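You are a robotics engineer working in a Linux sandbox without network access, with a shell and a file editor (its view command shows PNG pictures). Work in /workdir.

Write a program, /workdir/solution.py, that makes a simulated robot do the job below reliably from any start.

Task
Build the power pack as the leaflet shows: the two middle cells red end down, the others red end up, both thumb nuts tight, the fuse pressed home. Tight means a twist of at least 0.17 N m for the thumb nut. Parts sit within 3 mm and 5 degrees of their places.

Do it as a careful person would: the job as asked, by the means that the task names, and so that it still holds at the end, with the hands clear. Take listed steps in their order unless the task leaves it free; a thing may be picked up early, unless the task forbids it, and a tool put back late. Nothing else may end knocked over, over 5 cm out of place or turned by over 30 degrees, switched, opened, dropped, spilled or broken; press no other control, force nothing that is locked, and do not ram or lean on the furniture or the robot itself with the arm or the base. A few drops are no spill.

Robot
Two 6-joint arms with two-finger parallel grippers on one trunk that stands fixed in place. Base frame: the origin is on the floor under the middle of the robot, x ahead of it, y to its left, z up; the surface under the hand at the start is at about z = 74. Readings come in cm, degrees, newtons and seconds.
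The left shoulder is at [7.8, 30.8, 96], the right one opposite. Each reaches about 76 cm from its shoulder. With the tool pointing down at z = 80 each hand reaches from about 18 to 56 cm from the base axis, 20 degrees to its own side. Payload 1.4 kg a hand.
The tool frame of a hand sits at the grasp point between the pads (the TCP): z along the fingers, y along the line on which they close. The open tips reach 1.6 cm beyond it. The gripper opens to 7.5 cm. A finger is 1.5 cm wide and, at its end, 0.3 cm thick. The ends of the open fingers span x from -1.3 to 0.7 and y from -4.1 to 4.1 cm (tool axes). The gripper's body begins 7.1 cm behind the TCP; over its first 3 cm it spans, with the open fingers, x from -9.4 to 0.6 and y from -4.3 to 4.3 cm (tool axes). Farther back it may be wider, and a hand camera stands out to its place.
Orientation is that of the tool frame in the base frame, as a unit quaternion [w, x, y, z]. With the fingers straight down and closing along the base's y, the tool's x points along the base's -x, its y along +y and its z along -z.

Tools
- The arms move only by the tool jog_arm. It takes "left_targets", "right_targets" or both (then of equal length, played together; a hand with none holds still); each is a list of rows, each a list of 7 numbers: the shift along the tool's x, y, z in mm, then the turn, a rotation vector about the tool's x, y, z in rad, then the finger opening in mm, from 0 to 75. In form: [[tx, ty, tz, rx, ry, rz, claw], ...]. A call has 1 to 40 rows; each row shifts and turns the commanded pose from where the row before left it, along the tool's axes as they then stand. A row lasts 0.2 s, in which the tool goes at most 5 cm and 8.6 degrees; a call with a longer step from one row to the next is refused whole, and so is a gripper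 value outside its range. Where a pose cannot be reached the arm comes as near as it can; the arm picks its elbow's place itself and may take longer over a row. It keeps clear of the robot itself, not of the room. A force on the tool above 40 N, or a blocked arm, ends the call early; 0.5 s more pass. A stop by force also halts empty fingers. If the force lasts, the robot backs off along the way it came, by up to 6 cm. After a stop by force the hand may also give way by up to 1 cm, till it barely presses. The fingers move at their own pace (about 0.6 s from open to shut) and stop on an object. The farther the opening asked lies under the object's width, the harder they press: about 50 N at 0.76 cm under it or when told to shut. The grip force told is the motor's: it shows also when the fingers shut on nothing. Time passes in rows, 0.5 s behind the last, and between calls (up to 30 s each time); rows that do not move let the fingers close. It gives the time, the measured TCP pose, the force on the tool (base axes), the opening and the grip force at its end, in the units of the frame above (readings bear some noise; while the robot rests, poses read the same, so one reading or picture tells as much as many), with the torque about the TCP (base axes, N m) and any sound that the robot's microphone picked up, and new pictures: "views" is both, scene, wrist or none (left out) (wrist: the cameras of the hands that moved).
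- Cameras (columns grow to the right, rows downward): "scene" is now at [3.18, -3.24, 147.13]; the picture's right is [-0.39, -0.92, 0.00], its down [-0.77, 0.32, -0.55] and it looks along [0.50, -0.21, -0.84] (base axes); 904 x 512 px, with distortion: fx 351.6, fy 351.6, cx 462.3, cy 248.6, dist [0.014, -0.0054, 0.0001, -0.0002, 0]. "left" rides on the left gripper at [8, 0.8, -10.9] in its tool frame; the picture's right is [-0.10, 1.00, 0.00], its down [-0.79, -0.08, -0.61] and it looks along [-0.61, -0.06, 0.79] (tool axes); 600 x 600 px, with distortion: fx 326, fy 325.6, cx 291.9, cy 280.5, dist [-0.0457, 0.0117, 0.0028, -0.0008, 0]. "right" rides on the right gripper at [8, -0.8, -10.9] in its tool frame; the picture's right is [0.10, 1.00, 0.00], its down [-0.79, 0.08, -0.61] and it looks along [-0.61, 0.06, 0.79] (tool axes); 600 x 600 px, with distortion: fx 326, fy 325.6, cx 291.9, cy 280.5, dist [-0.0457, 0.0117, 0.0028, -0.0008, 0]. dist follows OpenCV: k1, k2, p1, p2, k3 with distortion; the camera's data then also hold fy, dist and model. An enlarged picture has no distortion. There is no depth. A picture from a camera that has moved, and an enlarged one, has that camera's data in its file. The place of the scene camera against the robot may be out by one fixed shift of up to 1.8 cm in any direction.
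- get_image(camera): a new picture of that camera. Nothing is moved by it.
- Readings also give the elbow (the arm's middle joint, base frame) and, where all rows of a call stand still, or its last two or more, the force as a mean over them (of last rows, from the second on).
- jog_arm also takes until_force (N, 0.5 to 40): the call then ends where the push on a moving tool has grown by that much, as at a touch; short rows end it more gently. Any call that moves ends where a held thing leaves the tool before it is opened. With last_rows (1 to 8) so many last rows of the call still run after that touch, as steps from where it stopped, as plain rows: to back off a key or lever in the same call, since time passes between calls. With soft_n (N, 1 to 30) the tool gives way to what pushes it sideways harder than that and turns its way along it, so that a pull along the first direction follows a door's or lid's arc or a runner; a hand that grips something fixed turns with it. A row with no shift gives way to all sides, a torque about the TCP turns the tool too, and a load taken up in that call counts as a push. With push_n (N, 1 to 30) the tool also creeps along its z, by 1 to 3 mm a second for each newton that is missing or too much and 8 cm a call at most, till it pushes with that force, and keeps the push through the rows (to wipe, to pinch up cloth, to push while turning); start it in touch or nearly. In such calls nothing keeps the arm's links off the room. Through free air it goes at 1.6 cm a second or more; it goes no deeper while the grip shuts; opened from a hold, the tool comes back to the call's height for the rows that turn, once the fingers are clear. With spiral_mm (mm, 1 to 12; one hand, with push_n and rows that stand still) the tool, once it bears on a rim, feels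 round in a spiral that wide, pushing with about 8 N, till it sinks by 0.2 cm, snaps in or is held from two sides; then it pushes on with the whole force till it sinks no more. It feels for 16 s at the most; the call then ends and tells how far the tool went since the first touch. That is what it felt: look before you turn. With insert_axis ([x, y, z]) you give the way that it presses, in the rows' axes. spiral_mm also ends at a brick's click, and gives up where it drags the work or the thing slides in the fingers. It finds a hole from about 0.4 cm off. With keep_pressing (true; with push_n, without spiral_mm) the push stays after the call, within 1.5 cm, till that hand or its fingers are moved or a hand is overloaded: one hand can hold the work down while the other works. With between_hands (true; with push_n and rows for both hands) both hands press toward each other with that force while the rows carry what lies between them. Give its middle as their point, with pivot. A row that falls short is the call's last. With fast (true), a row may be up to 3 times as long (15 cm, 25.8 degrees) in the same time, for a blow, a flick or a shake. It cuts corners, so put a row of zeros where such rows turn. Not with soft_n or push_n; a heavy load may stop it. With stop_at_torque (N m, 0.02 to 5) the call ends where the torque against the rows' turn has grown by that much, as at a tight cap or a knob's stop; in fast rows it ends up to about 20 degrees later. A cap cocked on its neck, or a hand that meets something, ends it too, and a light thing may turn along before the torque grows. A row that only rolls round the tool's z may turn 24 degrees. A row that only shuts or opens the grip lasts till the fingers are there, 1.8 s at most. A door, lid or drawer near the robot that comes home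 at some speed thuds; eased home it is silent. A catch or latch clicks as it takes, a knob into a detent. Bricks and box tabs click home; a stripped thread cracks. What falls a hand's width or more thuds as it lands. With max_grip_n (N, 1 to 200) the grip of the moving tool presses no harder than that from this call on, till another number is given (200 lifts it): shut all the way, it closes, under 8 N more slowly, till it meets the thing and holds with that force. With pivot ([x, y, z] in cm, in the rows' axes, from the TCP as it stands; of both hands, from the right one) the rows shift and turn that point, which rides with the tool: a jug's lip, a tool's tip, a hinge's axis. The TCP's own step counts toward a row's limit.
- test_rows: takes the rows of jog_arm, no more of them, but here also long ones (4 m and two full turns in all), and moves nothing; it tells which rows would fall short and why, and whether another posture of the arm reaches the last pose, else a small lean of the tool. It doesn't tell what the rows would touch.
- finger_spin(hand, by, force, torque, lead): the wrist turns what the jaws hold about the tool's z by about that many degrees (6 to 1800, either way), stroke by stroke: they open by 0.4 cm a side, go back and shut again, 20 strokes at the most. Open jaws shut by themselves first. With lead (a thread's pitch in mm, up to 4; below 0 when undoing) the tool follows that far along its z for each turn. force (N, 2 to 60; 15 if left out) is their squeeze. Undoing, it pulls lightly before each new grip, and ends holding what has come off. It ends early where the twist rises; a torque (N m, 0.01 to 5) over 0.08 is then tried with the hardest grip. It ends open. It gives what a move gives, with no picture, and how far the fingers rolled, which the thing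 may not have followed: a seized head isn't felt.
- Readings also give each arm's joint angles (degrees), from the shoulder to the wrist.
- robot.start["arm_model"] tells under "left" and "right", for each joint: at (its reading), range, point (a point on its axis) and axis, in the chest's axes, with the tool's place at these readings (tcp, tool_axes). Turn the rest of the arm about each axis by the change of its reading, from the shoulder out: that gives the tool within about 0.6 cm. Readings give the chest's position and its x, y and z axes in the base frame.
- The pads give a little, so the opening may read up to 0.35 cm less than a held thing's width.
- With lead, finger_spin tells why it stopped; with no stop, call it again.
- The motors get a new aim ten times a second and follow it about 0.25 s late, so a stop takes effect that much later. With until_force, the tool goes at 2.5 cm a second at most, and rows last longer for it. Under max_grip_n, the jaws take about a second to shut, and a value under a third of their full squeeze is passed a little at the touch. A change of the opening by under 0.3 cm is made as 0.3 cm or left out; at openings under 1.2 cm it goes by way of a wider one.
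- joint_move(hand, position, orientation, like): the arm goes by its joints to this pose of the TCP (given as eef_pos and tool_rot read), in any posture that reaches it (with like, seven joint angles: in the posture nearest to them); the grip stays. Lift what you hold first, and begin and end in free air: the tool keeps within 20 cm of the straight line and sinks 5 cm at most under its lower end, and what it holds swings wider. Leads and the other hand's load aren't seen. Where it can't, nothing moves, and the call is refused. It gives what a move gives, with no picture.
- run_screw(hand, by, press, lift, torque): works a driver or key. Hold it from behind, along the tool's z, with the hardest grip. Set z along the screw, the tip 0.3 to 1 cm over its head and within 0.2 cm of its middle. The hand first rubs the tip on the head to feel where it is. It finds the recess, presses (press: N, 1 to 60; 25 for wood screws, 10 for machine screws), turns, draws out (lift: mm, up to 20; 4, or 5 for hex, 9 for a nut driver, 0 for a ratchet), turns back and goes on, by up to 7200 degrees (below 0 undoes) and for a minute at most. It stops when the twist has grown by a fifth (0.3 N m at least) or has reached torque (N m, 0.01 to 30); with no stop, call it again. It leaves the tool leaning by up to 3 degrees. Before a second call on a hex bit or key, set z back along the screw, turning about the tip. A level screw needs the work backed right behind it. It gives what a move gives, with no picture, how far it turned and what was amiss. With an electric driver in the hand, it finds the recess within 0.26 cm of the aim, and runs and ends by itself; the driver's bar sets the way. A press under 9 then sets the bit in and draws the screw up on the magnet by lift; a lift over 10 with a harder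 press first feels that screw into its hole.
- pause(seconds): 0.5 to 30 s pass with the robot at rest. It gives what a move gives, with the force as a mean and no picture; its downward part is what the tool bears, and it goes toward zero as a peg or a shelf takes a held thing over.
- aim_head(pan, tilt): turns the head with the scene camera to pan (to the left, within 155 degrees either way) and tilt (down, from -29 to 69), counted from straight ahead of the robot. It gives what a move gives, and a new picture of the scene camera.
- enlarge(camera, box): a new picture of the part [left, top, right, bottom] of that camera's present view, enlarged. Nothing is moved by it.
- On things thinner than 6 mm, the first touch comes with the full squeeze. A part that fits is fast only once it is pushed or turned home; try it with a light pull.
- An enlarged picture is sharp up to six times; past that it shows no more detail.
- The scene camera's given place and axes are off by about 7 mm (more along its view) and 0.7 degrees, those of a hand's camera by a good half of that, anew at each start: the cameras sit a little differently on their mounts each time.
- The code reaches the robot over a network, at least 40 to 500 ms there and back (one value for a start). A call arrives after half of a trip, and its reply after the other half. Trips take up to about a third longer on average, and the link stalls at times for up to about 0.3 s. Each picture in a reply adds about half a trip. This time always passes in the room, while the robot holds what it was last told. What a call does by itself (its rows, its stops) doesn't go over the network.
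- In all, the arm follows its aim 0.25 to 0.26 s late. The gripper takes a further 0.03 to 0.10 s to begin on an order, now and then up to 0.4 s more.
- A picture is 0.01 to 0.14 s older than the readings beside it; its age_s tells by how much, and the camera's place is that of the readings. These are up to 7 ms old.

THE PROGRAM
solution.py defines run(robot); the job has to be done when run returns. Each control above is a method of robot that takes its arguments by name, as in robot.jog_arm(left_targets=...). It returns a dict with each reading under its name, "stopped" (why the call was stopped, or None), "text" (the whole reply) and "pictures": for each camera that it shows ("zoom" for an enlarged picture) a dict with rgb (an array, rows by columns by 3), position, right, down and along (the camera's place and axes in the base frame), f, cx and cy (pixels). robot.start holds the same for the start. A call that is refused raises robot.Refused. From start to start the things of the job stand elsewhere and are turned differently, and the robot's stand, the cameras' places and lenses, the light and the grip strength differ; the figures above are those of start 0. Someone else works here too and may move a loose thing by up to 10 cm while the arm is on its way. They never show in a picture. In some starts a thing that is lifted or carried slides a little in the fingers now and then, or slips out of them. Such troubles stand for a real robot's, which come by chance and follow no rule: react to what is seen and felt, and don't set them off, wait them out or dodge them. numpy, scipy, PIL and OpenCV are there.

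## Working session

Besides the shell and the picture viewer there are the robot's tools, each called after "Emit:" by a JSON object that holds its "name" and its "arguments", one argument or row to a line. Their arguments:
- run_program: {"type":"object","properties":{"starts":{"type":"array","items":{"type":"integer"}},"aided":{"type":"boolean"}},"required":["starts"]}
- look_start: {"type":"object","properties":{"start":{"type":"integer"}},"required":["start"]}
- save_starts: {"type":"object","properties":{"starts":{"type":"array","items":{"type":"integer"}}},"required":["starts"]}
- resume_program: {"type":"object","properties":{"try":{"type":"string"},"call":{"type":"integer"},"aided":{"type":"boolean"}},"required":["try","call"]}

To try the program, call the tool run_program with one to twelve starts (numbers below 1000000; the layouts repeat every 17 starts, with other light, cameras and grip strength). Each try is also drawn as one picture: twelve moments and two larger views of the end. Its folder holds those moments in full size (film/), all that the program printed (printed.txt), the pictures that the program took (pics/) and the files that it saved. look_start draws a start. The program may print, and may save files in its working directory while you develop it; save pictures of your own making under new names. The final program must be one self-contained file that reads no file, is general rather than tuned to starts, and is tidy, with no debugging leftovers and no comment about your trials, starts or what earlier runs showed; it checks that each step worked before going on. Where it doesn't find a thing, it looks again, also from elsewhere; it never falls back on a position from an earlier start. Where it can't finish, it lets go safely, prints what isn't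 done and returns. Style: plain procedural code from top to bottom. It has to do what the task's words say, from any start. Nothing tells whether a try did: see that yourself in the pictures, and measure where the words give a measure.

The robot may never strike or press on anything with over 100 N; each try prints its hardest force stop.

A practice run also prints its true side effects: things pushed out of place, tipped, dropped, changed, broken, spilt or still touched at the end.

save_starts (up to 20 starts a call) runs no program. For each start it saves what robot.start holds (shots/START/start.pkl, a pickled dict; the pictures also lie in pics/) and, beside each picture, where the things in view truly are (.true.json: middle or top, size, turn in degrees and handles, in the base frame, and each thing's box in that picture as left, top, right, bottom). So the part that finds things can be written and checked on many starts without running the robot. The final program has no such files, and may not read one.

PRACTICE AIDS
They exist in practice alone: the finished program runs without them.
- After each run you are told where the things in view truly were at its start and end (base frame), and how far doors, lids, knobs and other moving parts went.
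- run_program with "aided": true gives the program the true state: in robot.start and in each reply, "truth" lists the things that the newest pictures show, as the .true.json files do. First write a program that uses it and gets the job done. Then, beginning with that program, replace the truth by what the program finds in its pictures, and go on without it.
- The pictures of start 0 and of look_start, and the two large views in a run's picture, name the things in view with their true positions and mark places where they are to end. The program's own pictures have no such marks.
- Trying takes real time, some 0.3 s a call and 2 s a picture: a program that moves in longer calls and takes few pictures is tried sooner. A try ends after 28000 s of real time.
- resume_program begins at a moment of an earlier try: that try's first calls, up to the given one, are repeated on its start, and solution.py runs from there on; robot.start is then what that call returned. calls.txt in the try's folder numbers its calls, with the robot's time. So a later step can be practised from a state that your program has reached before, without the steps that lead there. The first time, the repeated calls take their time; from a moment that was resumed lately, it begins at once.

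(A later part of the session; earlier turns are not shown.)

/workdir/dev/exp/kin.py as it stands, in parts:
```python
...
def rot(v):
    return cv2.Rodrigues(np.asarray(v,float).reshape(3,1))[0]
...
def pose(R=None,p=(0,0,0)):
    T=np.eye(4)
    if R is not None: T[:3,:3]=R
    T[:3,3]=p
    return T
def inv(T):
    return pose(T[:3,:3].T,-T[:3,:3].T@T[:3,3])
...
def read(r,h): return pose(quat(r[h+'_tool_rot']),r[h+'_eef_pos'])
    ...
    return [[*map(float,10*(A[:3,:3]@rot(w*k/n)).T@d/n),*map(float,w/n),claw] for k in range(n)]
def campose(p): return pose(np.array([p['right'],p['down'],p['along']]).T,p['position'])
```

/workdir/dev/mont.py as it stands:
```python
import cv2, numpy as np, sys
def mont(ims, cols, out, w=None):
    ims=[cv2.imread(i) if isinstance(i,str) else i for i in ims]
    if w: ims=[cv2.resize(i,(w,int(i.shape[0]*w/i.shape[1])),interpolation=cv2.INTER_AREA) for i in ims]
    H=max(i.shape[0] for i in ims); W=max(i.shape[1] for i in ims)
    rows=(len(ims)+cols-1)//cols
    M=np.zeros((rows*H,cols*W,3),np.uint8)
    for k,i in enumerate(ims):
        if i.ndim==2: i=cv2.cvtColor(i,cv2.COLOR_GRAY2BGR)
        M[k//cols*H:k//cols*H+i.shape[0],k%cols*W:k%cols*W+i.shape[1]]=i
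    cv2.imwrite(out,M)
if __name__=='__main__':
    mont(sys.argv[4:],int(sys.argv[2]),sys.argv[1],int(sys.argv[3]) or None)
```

Emit:
{"name": "run_program", "arguments": {
  "starts": [0]
}}

```text
start 0: the program ran to its end; ended at 69 s after 24 calls; force stops 0; side effects: none; picture: runs/005_start0/film.png
truly, at the start (base frame, cm): pack base middle [49.3, -1.8, 78.9], turned -88.0 degrees; cell middle [55.1, 30.1, 77.2], turned -114.0 degrees; cell middle [55.4, 16.2, 77.6], turned -85.0 degrees; cell middle [61.6, -5.3, 77.2], turned -59.0 degrees; cell middle [49.6, 20.3, 77.6], turned -85.0 degrees; cell middle [50.0, 15.7, 77.6], turned -85.0 degrees; cell middle [35.2, 14.9, 77.2], turned -122.0 degrees; spacer frame middle [42.1, 16.6, 74.4], turned -90.0 degrees; wide contact cap middle [35.0, -27.5, 74.6], turned -86.0 degrees; narrow contact cap middle [60.2, -35.5, 74.6], turned -81.0 degrees; protection board middle [43.4, -33.5, 75.4], turned -89.0 degrees; thumb nut middle [39.4, -1.3, 74.7], turned -172.0 degrees; thumb nut middle [38.4, -16.9, 74.7], turned 147.0 degrees; fuse middle [53.7, -41.5, 74.4], turned -51.0 degrees; blue plug middle [38.1, 41.5, 74.6], turned -90.0 degrees; white plug middle [37.9, 37.0, 74.6], turned -90.0 degrees
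truly, at the end (base frame, cm): pack base middle [49.3, -1.8, 78.9], turned -88.0 degrees; cell middle [55.1, 30.1, 77.2], turned -114.0 degrees; cell middle [55.4, 16.2, 77.6], turned -85.0 degrees; cell middle [61.6, -5.3, 77.2], turned -59.0 degrees; cell middle [49.6, 20.3, 77.6], turned -85.0 degrees; cell middle [50.0, 15.7, 77.6], turned -85.0 degrees; cell middle [35.2, 14.9, 77.2], turned -122.0 degrees; spacer frame middle [42.1, 16.6, 74.4], turned -90.0 degrees; wide contact cap middle [35.0, -27.5, 74.6], turned -86.0 degrees; narrow contact cap middle [60.2, -35.5, 74.6], turned -81.0 degrees; protection board middle [43.4, -33.5, 75.4], turned -89.0 degrees; thumb nut middle [39.4, -1.3, 74.7], turned -172.0 degrees; thumb nut middle [38.4, -16.9, 74.7], turned 147.0 degrees; fuse middle [53.7, -41.5, 74.4], turned -51.0 degrees; blue plug middle [38.1, 41.5, 74.6], turned -90.0 degrees; white plug middle [37.9, 37.0, 74.6], turned -90.0 degrees
skip right 0 0 0 [45.291 -1.8   88.   ] None
skip right 40 10 0 [47.997 -2.893 88.   ] None
skip right 80 0 0 [48.604 -5.748 88.   ] None
skip right 110 0 0 [50.671 -5.568 88.   ] None
skip right 60 10 -15 [51.017 -4.983 88.   ] None
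skip right 30 0 20 [43.294 -0.224 88.   ] None
skip right 30 0 0 [42.195 -5.902 96.   ] None
skip right 30 10 0 [ 44.516  -4.562 100.   ] None
skip right 30 0 0 [45.828 -3.805 88.   ] None
skip left 0 0 0 [45.291 -1.8   88.   ] None
skip left -40 10 0 [47.997 -0.707 88.   ] None
skip left -80 0 0 [48.604  2.148 88.   ] None
skip left -110 0 0 [50.671  1.968 88.   ] None
skip left -60 10 15 [51.017  1.383 88.   ] None
skip left 30 -10 0 [43.489 -5.155 88.   ] None
skip left -30 0 -20 [43.294 -3.376 88.   ] None
skip left -30 0 0 [42.195  2.302 96.   ] None
skip left -30 10 0 [ 44.516   0.962 100.   ] None
skip left -30 0 0 [45.828  0.205 88.   ] None
[ 38.715  32.529  64.935  82.536  -0.    -21.285]
[ 38.715  32.529  64.935  82.536  -0.    -21.285]
[ 38.87   16.512 123.488 -50.    -51.13    0.   ]
[ 34.986  29.026 117.367 -56.394 -55.014  90.   ]
[ 34.986  29.026 117.367 -56.394 -55.014  90.   ]
[ 43.537  17.851 135.23  -63.081 -46.463 -90.   ]
```

```bash
cd /workdir; d=$(ls -d runs/* | tail -1); ls $d/pics | grep png | tr '\n' ' '; python3 dev/mont.py dev/a.png 5 320 $(ls $d/pics/*right.png | head -15); python3 dev/mont.py dev/b.png 2 800 $d/pics/*zoom.png
```

```text
000_left.png 000_right.png 000_scene.png 001_right.png 002_right.png 004_right.png 005_right.png 007_right.png 010_left.png 011_left.png 013_left.png 014_left.png 017_scene.png 018_right.png 018_scene.png 019_zoom.png 020_right.png 020_scene.png 021_zoom.png 022_right.png 022_scene.png 023_zoom.png 024_right.png 024_scene.png 025_zoom.png 026_right.png 026_scene.png 027_zoom.png 028_right.png 028_scene.png 029_zoom.png 
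```

View /workdir/dev/a.png

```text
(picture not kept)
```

View /workdir/dev/b.png

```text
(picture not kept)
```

```bash
cd /workdir; cat > dev/meas.py <<'EOF'
import sys,json; sys.path.insert(0,'/workdir/dev/exp')
from kin import *
def cam(f):
    j=json.load(open(f.replace('.png','.json'))); return j
def pnp(j,obj,px):
    K=np.array([[j['f'],0,j['cx']],[0,j['f'],j['cy']],[0,0,1.]])
    ok,rs,ts,e=cv2.solvePnPGeneric(np.array(obj,float),np.array(px,float),K,None,flags=cv2.SOLVEPNP_IPPE)
    R0=campose(j)[:3,:3]
    best=max(zip(rs,ts),key=lambda a:(R0@rot(a[0]))[2,2])
    r,t=cv2.solvePnPRefineLM(np.array(obj,float),np.array(px,float),K,None,*best)
    T=pose(rot(r),t.ravel()); print('world',(campose(j)@T)[:3].ravel())
    return inv(T)
def ray(j,C,u,v): return C[:3,3],C[:3,:3]@[(u-j['cx'])/j['f'],(v-j['cy'])/j['f'],1]
def at(j,C,u,v,ax,val):
    o,d=ray(j,C,u,v); return o+d*(val-o[ax])/d[ax]
if __name__=='__main__':
    j=cam('runs/003_start0/pics/007_zoom.png')
    C=pnp(j,[(-8.2,4.5,0),(8.2,4.5,0),(8.2,-4.5,0),(-8.2,-4.5,0)],[(146,163),(719,100),(776,378),(160,449)])
    print('plate bottom',at(j,C,163,464,1,-4.5),at(j,C,775,396,1,-4.5))
    print('post tops',at(j,C,222,103,1,0),at(j,C,663,56,1,0))
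    print('hex tops',at(j,C,233,183,1,0),at(j,C,659,137,1,0),'hex bot',at(j,C,246,296,1,0),at(j,C,656,250,1,0))
    print('block bottom',at(j,C,306,381,2,0),at(j,C,620,346,2,0))
    for z in (1.2,1.4,1.6):
        print(z,'block',[at(j,C,*p,2,z)[:2] for p in [(440,141),(462,341),(293,260),(607,225)]])
        print(' holes',[at(j,C,*p,2,z)[:2] for p in [(345,193),(444,183),(542,173),(356,302),(457,291),(558,280),(315,303),(397,301)]])
    for z in (0,0.2,0.4): print(z,'discs',[at(j,C,*p,2,z)[:2] for p in [(348,218),(446,207),(543,197),(358,327),(459,316),(559,305),(336,327),(381,325)]])
    print('marks',[at(j,C,*p,2,0)[:2] for p in [(365,402),(467,391),(568,379),(349,404),(382,400),(364,388),(367,416)]])
    print('yellow bot',[at(j,C,*p,2,0) for p in [(699,277),(755,271)]],'top',[at(j,C,*p,2,1.2) for p in [(684,177),(741,171),(757,247),(696,253)]])
EOF
python3 dev/meas.py
```

```text
world [ 0.037  0.999  0.012 50.092 -0.999  0.037  0.007 -3.029  0.007 -0.012  1.    76.799]
plate bottom [-8.175 -4.5   -0.756] [ 8.211 -4.5   -0.942]
post tops [-5.657  0.     8.67 ] [5.635 0.    8.658]
hex tops [-5.64   0.     5.118] [5.623 0.    5.089] hex bot [-5.682  0.    -0.3  ] [ 5.677  0.    -0.308]
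block bottom [-4.242 -2.989  0.   ] [ 4.21  -3.024  0.   ]
1.2 block [array([0.053, 3.317]), array([-0.041, -3.049]), array([-4.303,  0.004]), array([4.286, 0.001])]
 holes [array([-2.727,  1.952]), array([0.016, 1.923]), array([2.745, 1.897]), array([-2.723, -1.511]), array([-0.005, -1.524]), array([ 2.728, -1.537]), array([-3.814, -1.4  ]), array([-1.632, -1.622])]
1.4 block [array([0.044, 3.178]), array([-0.05 , -3.169]), array([-4.3  , -0.125]), array([ 4.264, -0.128])]
 holes [array([-2.729,  1.817]), array([0.006, 1.788]), array([2.727, 1.763]), array([-2.725, -1.636]), array([-0.014, -1.649]), array([ 2.71 , -1.662]), array([-3.813, -1.526]), array([-1.637, -1.747])]
1.6 block [array([0.034, 3.04 ]), array([-0.06, -3.29]), array([-4.298, -0.254]), array([ 4.243, -0.257])]
 holes [array([-2.731,  1.683]), array([-0.003,  1.654]), array([2.71 , 1.628]), array([-2.727, -1.761]), array([-0.024, -1.774]), array([ 2.693, -1.787]), array([-3.812, -1.651]), array([-1.641, -1.871])]
0 discs [array([-2.702,  1.931]), array([0.044, 1.936]), array([2.773, 1.912]), array([-2.725, -1.539]), array([ 0.02 , -1.555]), array([ 2.754, -1.566]), array([-3.316, -1.463]), array([-2.103, -1.558])]
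0.2 discs [array([-2.704,  1.799]), array([0.034, 1.804]), array([2.756, 1.779]), array([-2.727, -1.662]), array([ 0.011, -1.677]), array([ 2.736, -1.689]), array([-3.316, -1.586]), array([-2.106, -1.681])]
0.4 discs [array([-2.706,  1.667]), array([0.025, 1.671]), array([2.739, 1.647]), array([-2.729, -1.785]), array([ 0.001, -1.8  ]), array([ 2.719, -1.811]), array([-3.316, -1.709]), array([-2.11 , -1.803])]
marks [array([-2.737, -3.812]), array([-0.02 , -3.836]), array([ 2.689, -3.827]), array([-3.163, -3.816]), array([-2.285, -3.811]), array([-2.727, -3.395]), array([-2.721, -4.228])]
yellow bot [array([ 6.671, -1.193,  0.   ]), array([ 8.224, -1.204,  0.   ])] top [array([6.624, 1.259, 1.2  ]), array([8.222, 1.249, 1.2  ]), array([ 8.219, -1.213,  1.2  ]), array([ 6.548, -1.186,  1.2  ])]
```

```bash
cd /workdir
cat > dev/src/b_vision.py <<'EOF'


# ----------------------------------------------------------------------------- shapes

def outline_box(hx, hy, r=0.0, at=(0, 0)):
    """Corners of a rectangle with rounded corners, counter-clockwise."""
    points = []
    for k, (sx, sy) in enumerate(((1, 1), (-1, 1), (-1, -1), (1, -1))):
        for a in np.linspace(0, np.pi / 2, 5 if r else 1) + k * np.pi / 2:
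            points.append((at[0] + sx * (hx - r) + r * np.cos(a), at[1] + sy * (hy - r) + r * np.sin(a)))
    return np.array(points)


def outline_disc(r, at=(0, 0), n=28, phase=0.0):
    a = phase + np.arange(n) * 2 * np.pi / n
    return np.c_[np.cos(a), np.sin(a)] * r * (1.004 if n > 12 else 1) + at


def prism(outline, z0, z1, colour, holes=(), bevel=0.0, step=0.2):
    """An upright convex solid with round through holes: its planes and sample points on its edges."""
    side = np.roll(outline, -1, 0) - outline
    length = np.linalg.norm(side, axis=1)
    along = np.c_[side / length[:, None], np.zeros(len(side))]
    normal = np.c_[along[:, 1], -along[:, 0], along[:, 2]]
    planes = np.r_[np.c_[normal, (normal[:, :2] * outline).sum(1)], [(0, 0, 1, z1), (0, 0, -1, -z0)]]
    edges = []
    for k in range(len(outline)):
        n = max(1, round(length[k] / step))
        for t in (np.arange(n) + 0.5) / n:
            for z, cap in ((z0, -UP), (z1, UP)):
                point = np.r_[outline[k] + t * side[k], z] - bevel * (normal[k] + cap)
                edges.append(np.r_[point, along[k], normal[k], cap, bevel])
        n = round((z1 - z0) / step)
        for t in (np.arange(n) + 0.5) / max(n, 1):
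            edges.append(np.r_[outline[k], z0 + t * (z1 - z0), UP, normal[k], normal[k - 1], 0])
    for x, y, r in holes:
        for a in np.arange(0, 2 * np.pi, 2 * np.pi / max(12, round(2 * np.pi * r / step))):
            out = np.array([np.cos(a), np.sin(a), 0])
            edges.append(np.r_[np.r_[x, y, z1] + r * out, np.cross(UP, out), UP, -UP - 1e-3 * out, 0])
    middle = np.r_[outline.mean(0), (z0 + z1) / 2]
    corners = np.r_[np.c_[outline, np.full(len(outline), z0)], np.c_[outline, np.full(len(outline), z1)]]
    return dict(planes=planes, edges=np.array(edges), colour=colour, holes=holes, z=(z0, z1), frame=np.eye(4),
                corners=corners, middle=middle, radius=np.linalg.norm(corners - middle, axis=1).max())


def hull(corners, colour):
    """A convex solid that only hides things and takes up room."""
    corners = np.array(corners, float)
    planes = np.unique(ConvexHull(corners).equations.round(6), axis=0) * (1, 1, 1, -1)
    middle = corners.mean(0)
    return dict(planes=planes, edges=np.zeros((0, 13)), colour=colour, holes=(), frame=np.eye(4),
                corners=corners, middle=middle, radius=np.linalg.norm(corners - middle, axis=1).max())


def placed(shape, T):
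    return [dict(s, frame=T @ s["frame"]) for s in shape]


def cast(shape, rays):
    """For unit rays from the origin: the distance to the first solid that each meets, and its index."""
    near, which = np.full(len(rays), np.inf), np.full(len(rays), -1)
    for k, s in enumerate(shape):
        back = inv(s["frame"])
        eye, d = back[:3, 3], rays @ back[:3, :3].T
        to = s["middle"] - eye
        ids = np.flatnonzero(to @ to - (d @ to) ** 2 < s["radius"] ** 2)
        if not len(ids):
            continue
        d = d[ids]
        slope = d @ s["planes"][:, :3].T
        t = (s["planes"][:, 3] - s["planes"][:, :3] @ eye) / np.where(abs(slope) < 1e-9, 1e-9, slope)
        t_in, t_out = np.where(slope < 0, t, -np.inf).max(1), np.where(slope >= 0, t, np.inf).min(1)
        hit = (t_in < t_out) & (t_in > 0)
        for x, y, r in s["holes"]:
            a, b = (eye[:2] + d[:, :2] * u[:, None] - (x, y) for u in (t_in, t_out))
            inside = np.hypot(*a.T) < r
            hit &= ~(inside & (np.hypot(*b.T) < r))
            t_in = np.where(inside, t_out - 1e-3, t_in)
        hit &= t_in < near[ids]
        near[ids[hit]], which[ids[hit]] = t_in[hit], k
    return near, which


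def contour(shape, T, others=()):
    """The visible outline of a shape at pose T in the camera's frame, among other solids in that frame.

    Gives points and outward directions in the shape's frame, and the colour on either side."""
    own = placed(shape, T)
    points, outward, owner = [], [], []
    for k, s in enumerate(own):
        e, R = s["edges"], s["frame"][:3, :3]
        if not len(e) or s["colour"] == "none":
            continue
        p = move_points(s["frame"], e[:, :3])
        n1, n2 = e[:, 6:9] @ R.T, e[:, 9:12] @ R.T
        keep = (n1 * p).sum(1) * (n2 * p).sum(1) < 0
        out = unit(np.cross(e[keep, 3:6] @ R.T, p[keep]))
        out *= np.sign((out * (n1 + n2)[keep]).sum(1))[:, None]
        points.append(p[keep] + out * e[keep, 12:13])
        outward.append(out)
        owner.append(np.full(keep.sum(), k))
    p, out, owner = np.concatenate(points), np.concatenate(outward), np.concatenate(owner)
    scene = own + list(others)
    colours = np.array([COLOURS.index(s["colour"]) for s in scene] + [0])
    depth = np.linalg.norm(p, axis=1)
    _, inner = cast(scene, unit(p - 0.05 * out))
    beyond, outer = cast(scene, unit(p + 0.1 * out))
    keep = (inner == owner) & (beyond > depth - 0.3) & (p[:, 2] > 1)
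    rim = outer == owner
    keep &= np.where(rim, colours[owner] != COLOURS.index("black"), colours[outer] != colours[owner])
    behind = np.where(rim, 0, colours[outer])
    return move_points(inv(T), p[keep]), out[keep] @ T[:3, :3], colours[owner][keep], behind[keep]


# ----------------------------------------------------------------------------- pictures

COLOURS = ["none", "black", "white", "grey", "red", "orange", "brass", "green", "blue", "wood"]
HUES = {"red": (2, 15, 0.26), "orange": (33, 15, 0.2), "brass": (62, 24, 0.12), "green": (148, 35, 0.13),
        "blue": (-122, 35, 0.12), "wood": (46, 22, 0.08)}


def likeness(rgb):
    """How much each pixel looks like each of COLOURS, from 0 to 1. Greys are told apart by contrast alone."""
    total = rgb.sum(-1) + 20
    u, v = (rgb[..., 0] - rgb[..., 1]) / total, (rgb[..., 1] - rgb[..., 2]) / total
    strength, hue = np.hypot(u, v), np.degrees(np.arctan2(v, u))
    plain = np.clip((0.2 - strength) / 0.1, 0, 1)
    maps = [np.ones_like(total), np.clip((330 - total) / 120, 0, 1) * np.maximum(plain, total < 90), plain, plain]
    for name in COLOURS[4:]:
        middle, width, full = HUES[name]
        off = abs((hue - middle + 180) % 360 - 180)
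        maps.append(np.clip(2 - off / width * 1.3, 0, 1) * np.clip(1.5 * strength / full - 0.5, 0, 1))
    brass = COLOURS.index("brass")
    maps[brass] = np.maximum(maps[brass], np.clip((rgb[..., :2].min(-1) - 215) / 25, 0, 1))
    return np.stack(maps, -1).astype(np.float32)


def project(picture, p):
    return p[..., :2] / np.maximum(p[..., 2:], 0.1) * picture["f"] + (picture["cx"], picture["cy"])


def sample(image, uv):
    """Bilinear samples of an image at an array of pixel places of shape (rows, columns, 2)."""
    return cv2.remap(image, uv.astype(np.float32), None, cv2.INTER_LINEAR, borderMode=cv2.BORDER_REPLICATE)


def step_match(inside, outside, colour, behind):
    """How well pairs of colours across an edge agree with the expected ones, from 0 to 1."""
    a, b = likeness(inside), likeness(outside)
    pick = lambda maps, c: np.take_along_axis(maps, np.broadcast_to(c[..., None], maps.shape[:-1] + (1,)), -1)[..., 0]
    brighter = np.log((inside.sum(-1) + 20) / (outside.sum(-1) + 20))
    change = np.linalg.norm(inside - outside, axis=-1) / (inside.sum(-1) + outside.sum(-1) + 40)
    contrast = np.select([colour == 1, colour == 2, colour == 3],
                         [-brighter / 0.45, brighter / 0.18, change / 0.06], 1.3 * (1 - pick(b, colour)))
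    contrast = np.where((colour <= 3) & (behind > 3), np.maximum(contrast, pick(b, behind) - pick(a, behind)), contrast)
    return pick(a, colour) * np.clip(contrast, 0, 1) * np.where(behind > 3, 0.4 + 0.6 * pick(b, behind), 1)


def edge_candidates(picture, uv, normal, colour, behind, reach):
    """Along each normal: the offsets in pixels of the three steps that fit best, and their merits."""
    gap = picture["gap"]
    s = np.arange(-reach - gap - 1, reach + gap + 2)
    profile = sample(picture["image"], uv[:, None] + s[None, :, None] * normal[:, None])
    slope = np.linalg.norm(profile[:, 2:] - profile[:, :-2], axis=-1)[:, gap - 1:len(s) - gap - 1]
    before, here, after = slope[:, :-2], slope[:, 1:-1], slope[:, 2:]
    inside, outside = profile[:, 1:-2 * gap - 1], profile[:, 2 * gap + 1:-1]
    merit = step_match(inside, outside, colour[:, None], behind[:, None])
    merit *= (here >= before) & (here > after)
    merit *= np.clip(here / (0.25 * np.linalg.norm(inside - outside, axis=-1) + 4), 0, 1) ** 2
    offset = s[gap + 1:-gap - 1] + 0.5 * (after - before) / np.maximum(2 * here - before - after, 1e-3)
    best = np.argsort(-merit, 1)[:, :3]
    return np.take_along_axis(offset, best, 1), np.take_along_axis(merit, best, 1)


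def in_picture(picture, uv, margin=3):
    h, w = picture["image"].shape[:2]
    return (uv[..., 0] > margin) & (uv[..., 1] > margin) & (uv[..., 0] < w - margin) & (uv[..., 1] < h - margin)


def nudge(T, d):
    return T @ pose(rot(d[3:]), d[:3])


def difference(A, B):
    """The nudge that takes A to B."""
    D = inv(A) @ B
    return np.r_[D[:3, 3], rotvec(D[:3, :3])]


def refine(picture, shape, T, prior, spread, others=(), reach=0.5):
    """Fits a shape's pose in the camera's frame to the edges in a picture.

    The pose is expected at prior, give or take spread (cm and degrees, in the shape's own axes).
    Gives the pose, the share of the outline that was found, and the number of outline points."""
    stiffness = np.diag(1 / np.r_[spread[:3], np.radians(spread[3:])] ** 2)
    scale = picture["f"] / np.linalg.norm(T[:3, 3])
    fine = max(0.8, 0.025 * scale)
    for span in (max(reach * scale, 4), max(0.4 * reach * scale, 4), 3 * fine + 1):
        points, out, colour, behind = contour(shape, T, others)
        p = move_points(T, points)
        uv = project(picture, p)
        keep = in_picture(picture, uv)
        if keep.sum() < 12:
            return T, 0.0, int(keep.sum())
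        points, uv = points[keep], uv[keep]
        normal = unit(project(picture, p[keep] + 0.01 * out[keep] @ T[:3, :3].T) - uv)
        offset, merit = edge_candidates(picture, uv, normal, colour[keep], behind[keep], int(np.ceil(span)))
        for sigma in np.geomspace(max(span / 2, fine), max(span / 6, fine), 6):
            p = move_points(T, points)
            miss = offset - ((project(picture, p) - uv) * normal).sum(1)[:, None]
            weight = merit * np.exp(-0.5 * (miss / sigma) ** 2)
            found = weight.max(1)
            weight /= weight.sum(1, keepdims=True) + 0.15
            g = picture["f"] / p[:, 2:] * np.c_[normal, -(normal * p[:, :2]).sum(1) / p[:, 2]] @ T[:3, :3]
            J = np.c_[g, np.cross(points, g)]
            trust = 0.5 / sigma ** 2
            H = trust * J.T @ (J * weight.sum(1)[:, None]) + stiffness
            T = nudge(T, np.linalg.solve(H, trust * J.T @ (weight * miss).sum(1) + stiffness @ difference(T, prior)))
    return T, float(np.minimum(found / 0.5, 1).mean()), len(points)


def search(picture, shape, starts, shifts, others=(), slack=0.2, keep=3):
    """Slides a shape's outline over a picture. starts are poses and shifts are vectors, in the camera's frame.

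    Gives the best few poses that differ from each other, each with its score."""
    blur = 0.35 * slack * picture["f"] / np.linalg.norm(starts[0][:3, 3])
    image = cv2.GaussianBlur(picture["image"], (0, 0), max(blur, 0.5))
    results = []
    for T in starts:
        points, out, colour, behind = contour(shape, T, [s for s in others if s["colour"] != "none"])
        if len(points) < 12:
            continue
        ids = np.linspace(0, len(points) - 1, min(len(points), 110)).astype(int)
        p, out = move_points(T, points[ids]), out[ids] @ T[:3, :3].T
        inner, outer = (project(picture, shifts[:, None] + p + side * slack * out) for side in (-1, 1))
        match = step_match(sample(image, inner), sample(image, outer), colour[ids][None], behind[ids][None])
        seen = in_picture(picture, inner)
        if "covered" in picture:
            seen &= sample(picture["covered"], inner) < 0.5
        score = ((match * seen).sum(1) + 0.15 * (~seen).sum(1)) / len(ids)
        score = (match * seen).sum(1) / np.maximum(seen.sum(1), 0.6 * len(ids))
        results += [(float(score[k]), pose(p=shifts[k]) @ T) for k in np.argsort(-score)[:keep * 4]]
    best = []
    for score, T in sorted(results, key=lambda r: -r[0]):
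        apart = [difference(T, B) for _, B in best]
        if len(best) < keep and all(np.linalg.norm(d[:3]) > 4 * slack or np.linalg.norm(d[3:]) > 0.3 for d in apart):
            best.append((score, T))
    return best


def prepare(picture):
    """Readies a picture without distortion for fitting."""
    rgb = picture["rgb"].astype(np.float32)
    small = rgb[::6, ::6].reshape(-1, 3)
    grey = small[(np.ptp(small, axis=1) < 0.25 * small.max(1)) & (small.min(1) > 60) & (small.max(1) < 235)]
    cast_of = np.median(grey / grey.mean(1, keepdims=True), 0) if len(grey) > 200 else np.ones(3)
    frame = pose(np.array([picture["right"], picture["down"], picture["along"]]).T, picture["position"])
    frame[:3, :3] = rot(rotvec(frame[:3, :3]))
    return dict(image=cv2.GaussianBlur(rgb / cast_of.astype(np.float32), (0, 0), 0.8), frame=frame, gap=3,
                f=picture["f"], cx=picture["cx"], cy=picture["cy"])
EOF
cat > dev/src/a_math.py <<'EOF'
import numpy as np
import cv2
from scipy.spatial import ConvexHull
from scipy.spatial.transform import Rotation

UP = np.array([0.0, 0.0, 1.0])
TABLE = 74.0


# ----------------------------------------------------------------------------- poses (cm, degrees)

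def rot(v):
    return cv2.Rodrigues(np.array(v, float).reshape(3, 1))[0]


def rotvec(R):
    return Rotation.from_matrix(R).as_rotvec()


def rx(degrees):
    c, s = np.cos(np.radians(degrees)), np.sin(np.radians(degrees))
    return np.array([[1, 0, 0], [0, c, -s], [0, s, c]])


def ry(degrees):
    c, s = np.cos(np.radians(degrees)), np.sin(np.radians(degrees))
    return np.array([[c, 0, s], [0, 1, 0], [-s, 0, c]])


def rz(degrees):
    c, s = np.cos(np.radians(degrees)), np.sin(np.radians(degrees))
    return np.array([[c, -s, 0], [s, c, 0], [0, 0, 1]])


def pose(R=None, p=(0, 0, 0)):
    T = np.eye(4)
    if R is not None:
        T[:3, :3] = R
    T[:3, 3] = p
    return T


def inv(T):
    return pose(T[:3, :3].T, -T[:3, :3].T @ T[:3, 3])


def move_points(T, points):
    return np.asarray(points, float) @ T[:3, :3].T + T[:3, 3]


def unit(v):
    return v / np.maximum(np.linalg.norm(v, axis=-1, keepdims=True), 1e-9)
EOF
python3 - <<'EOF'
import sys; sys.path.insert(0,'/workdir/dev')
from meas import *
import os; os.chdir('/workdir')
j=cam('runs/003_start0/pics/008_zoom.png')
C=pnp(j,[(-6.6,2.95,0),(6.6,2.95,0),(6.6,-2.95,0),(-6.6,-2.95,0)],[(317,292),(574,268),(574,379),(301,405)])
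print('frame holes',[at(j,C,*p,2,0)[:2] for p in [(391,308),(444,303),(497,298),(384,372),(439,366),(493,361),(329,345),(553,324),(364,374),(404,370),(322,346),(337,344)]])
C=pnp(j,[(-6.6,4.6,0),(6.6,4.6,0),(6.6,-4.6,0),(-6.6,-4.6,0)],[(349,94),(582,60),(597,199),(343,238)])
print('holder',[at(j,C,*p,2,0)[:2] for p in [(385,118),(549,92),(555,174),(367,120),(403,115)]])
j=cam('runs/003_start0/pics/010_zoom.png')
C=pnp(j,[(-6.6,2.5,0),(6.6,2.5,0),(6.6,-2.5,0),(-6.6,-2.5,0)],[(357,93),(712,55),(772,179),(403,219)])
print('board holes',[at(j,C,*p,2,0)[:2] for p in [(407,152),(714,119),(396,153),(418,151)]])
print('holder bottom',[at(j,C,*p,2,0)[:2] for p in [(524,152),(622,142)]])
for z in (1.0,1.2): print(z,'holder top',[at(j,C,*p,2,z)[:2] for p in [(516,106),(615,96),(625,123),(526,133),(533,115),(605,108),(608,116),(536,123)]])
print('conn bottom',[at(j,C,*p,2,0)[:2] for p in [(487,204),(552,197)]],[at(j,C,*p,2,.6)[:2] for p in [(482,170),(546,163),(554,187),(489,194)]])
print('chips',[at(j,C,*p,2,.2)[:2] for p in [(513,83),(537,81),(521,101),(611,72),(635,70),(642,89)]])
C=pnp(j,[(-2.6,2.95,0),(2.6,2.95,0),(2.6,-2.95,0),(-2.6,-2.95,0)],[(358,316),(509,290),(587,465),(425,492)])
print('copper',[at(j,C,*p,2,0)[:2] for p in [(386,331),(502,312),(560,444),(440,464)]])
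j=cam('runs/003_start0/pics/009_zoom.png')
C=campose(j); C[:3,3]+=(0,0,-1.6)
print('fuse',[at(j,C,*p,2,74.9) for p in [(797,184),(846,213),(804,254),(755,226)]],[at(j,C,*p,2,74.55) for p in [(765,173),(752,185),(743,197),(731,208),(786,186)]])
print('narrow',[at(j,C,*p,2,75.2) for p in [(523,38),(580,27),(648,135),(586,148),(547,45),(572,41),(627,125),(599,131)]])
print('rest',[at(j,C,*p,2,74.5) for p in [(67,231),(507,195),(564,347),(98,387)]],[at(j,C,*p,2,75.5) for p in [(110,211),(134,209),(168,351),(142,353),(315,194),(339,193),(383,333),(357,335)]],[at(j,C,*p,2,76.1) for p in [(458,214),(478,212),(506,290),(486,291),(485,211),(504,210),(533,288),(513,289)]])
EOF
```

```text
world [ 0.017  0.999 -0.035 42.456 -1.     0.017 -0.006 15.326 -0.005  0.035  0.999 76.906]
frame holes [array([-2.712,  1.683]), array([-0.038,  1.688]), array([2.65 , 1.693]), array([-2.75 , -1.672]), array([-0.06 , -1.634]), array([ 2.598, -1.644]), array([-5.625,  0.008]), array([5.538, 0.002]), array([-3.725, -1.676]), array([-1.773, -1.668]), array([-5.967, -0.01 ]), array([-5.232,  0.021])]
world [ 0.105  0.995 -0.005 53.102 -0.994  0.104 -0.021 14.706 -0.02   0.007  1.    77.686]
holder [array([-4.555,  2.59 ]), array([4.543, 2.735]), array([ 4.522, -2.686]), array([-5.536,  2.632]), array([-3.572,  2.616])]
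world [  0.019   1.      0.004  44.259  -1.      0.019   0.02  -34.92    0.02   -0.004   1.     77.666]
board holes [array([-5.611, -0.014]), array([ 5.587, -0.016]), array([-6.007, -0.007]), array([-5.216, -0.021])]
holder bottom [array([-1.545, -0.493]), array([ 2.008, -0.515])]
1.0 holder top [array([-1.613,  0.757]), array([1.984, 0.735]), array([ 1.91, -0.34]), array([-1.652, -0.316]), array([-1.152,  0.341]), array([1.45 , 0.314]), array([ 1.431, -0.005]), array([-1.164,  0.023])]
1.2 holder top [array([-1.702,  0.646]), array([1.884, 0.624]), array([ 1.811, -0.448]), array([-1.741, -0.424]), array([-1.243,  0.231]), array([1.351, 0.204]), array([ 1.332, -0.113]), array([-1.255, -0.086])]
conn bottom [array([-3.531, -2.28 ]), array([-1.216, -2.284])] [array([-3.5  , -1.313]), array([-1.21 , -1.311]), array([-1.277, -2.229]), array([-3.581, -2.226])]
chips [array([-1.024,  2.118]), array([-0.143,  2.096]), array([-1.005,  1.375]), array([2.624, 2.142]), array([3.509, 2.12 ]), array([3.447, 1.339])]
world [  0.063   0.998   0.023  35.011  -0.997   0.062   0.042 -28.152   0.041  -0.026   0.999  78.923]
copper [array([-1.879,  2.285]), array([2.055, 2.275]), array([ 2.071, -2.198]), array([-1.827, -2.18 ])]
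fuse [array([ 56.243, -44.065,  74.9  ]), array([ 54.705, -45.437,  74.9  ]), array([ 52.962, -43.027,  74.9  ]), array([ 54.41 , -41.632,  74.9  ])] [array([ 57.13 , -43.206,  74.55 ]), array([ 56.596, -42.461,  74.55 ]), array([ 56.053, -41.882,  74.55 ]), array([ 55.573, -41.208,  74.55 ]), array([ 56.431, -43.797,  74.55 ])]
narrow [array([ 64.397, -35.373,  75.2  ]), array([ 64.785, -37.956,  75.2  ]), array([ 58.932, -38.842,  75.2  ]), array([ 58.505, -36.132,  75.2  ]), array([ 63.934, -36.258,  75.2  ]), array([ 64.058, -37.372,  75.2  ]), array([ 59.504, -38.168,  75.2  ]), array([ 59.303, -36.936,  75.2  ])]
rest [array([ 56.791, -14.817,  74.5  ]), array([ 56.998, -32.574,  74.5  ]), array([ 49.915, -32.603,  74.5  ]), array([ 49.725, -14.825,  74.5  ])] [array([ 56.88 , -16.453,  75.5  ]), array([ 56.894, -17.405,  75.5  ]), array([ 50.407, -17.482,  75.5  ]), array([ 50.406, -16.506,  75.5  ]), array([ 56.992, -24.63 ,  75.5  ]), array([ 56.958, -25.582,  75.5  ]), array([ 50.483, -25.629,  75.5  ]), array([ 50.481, -24.64 ,  75.5  ])] [array([ 55.143, -29.718,  76.1  ]), array([ 55.169, -30.517,  76.1  ]), array([ 51.563, -30.524,  76.1  ]), array([ 51.584, -29.761,  76.1  ]), array([ 55.192, -30.801,  76.1  ]), array([ 55.175, -31.548,  76.1  ]), array([ 51.562, -31.563,  76.1  ]), array([ 51.584, -30.8  ,  76.1  ])]
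```

```bash
cd /workdir; python3 - <<'EOF'
import sys; sys.path.insert(0,'/workdir/dev')
from meas import *
L=pickle.load(open('runs/005_start0/log.pkl','rb'))
G=[l for l in L if l['tag'] in('grip','gripzoom')]
ims=[]
# rectify side views onto tool planes with a cm grid
for k,(ax,val) in ((3,(1,None)),(5,(1,0)),(2,(0,0.6))):
    g,z=G[2*k],G[2*k+1]; T=read(g['r'],'right'); p=z['r']['pictures']['zoom']; C=campose(p)
    S=40
    zz,aa=np.meshgrid(np.arange(4,-16,-1/S),np.arange(-12,12,1/S) if ax==1 else np.arange(-9,9,1/S))
    if val is None: val=-3.75*np.sign(T[2,1])
    P=np.stack([aa,np.full_like(aa,val),zz] if ax==1 else [np.full_like(aa,val),aa,zz],-1)
    M=inv(C)@T; c=P@M[:3,:3].T+M[:3,3]; uv=(c[...,:2]/c[...,2:]*p['f']+(p['cx'],p['cy'])).astype(np.float32)
    im=cv2.remap(p['rgb'][...,::-1].copy(),uv,None,cv2.INTER_LINEAR); im=(255*(im/255.)**0.6).astype(np.uint8)
    for i in range(0,im.shape[0],S): im[i,::4]=(0,255,255)
    for i in range(0,im.shape[1],S): im[::4,i]=(0,255,255)
    cv2.circle(im,(4*S,im.shape[0]//2),4,(0,0,255),-1); ims.append(im[:,:640])
from mont import mont
mont(ims,3,'dev/a.png')
im=G[0]['r']['pictures']['right']['rgb'][200:520,:,::-1]; im2=G[8]['r']['pictures']['right']['rgb'][200:520,:,::-1]
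mont([cv2.resize((255*(i/255.)**0.6).astype(np.uint8),None,fx=2,fy=2,interpolation=cv2.INTER_CUBIC) for i in (im,im2)],1,'dev/b.png')
EOF
```

```text
(no output)
```

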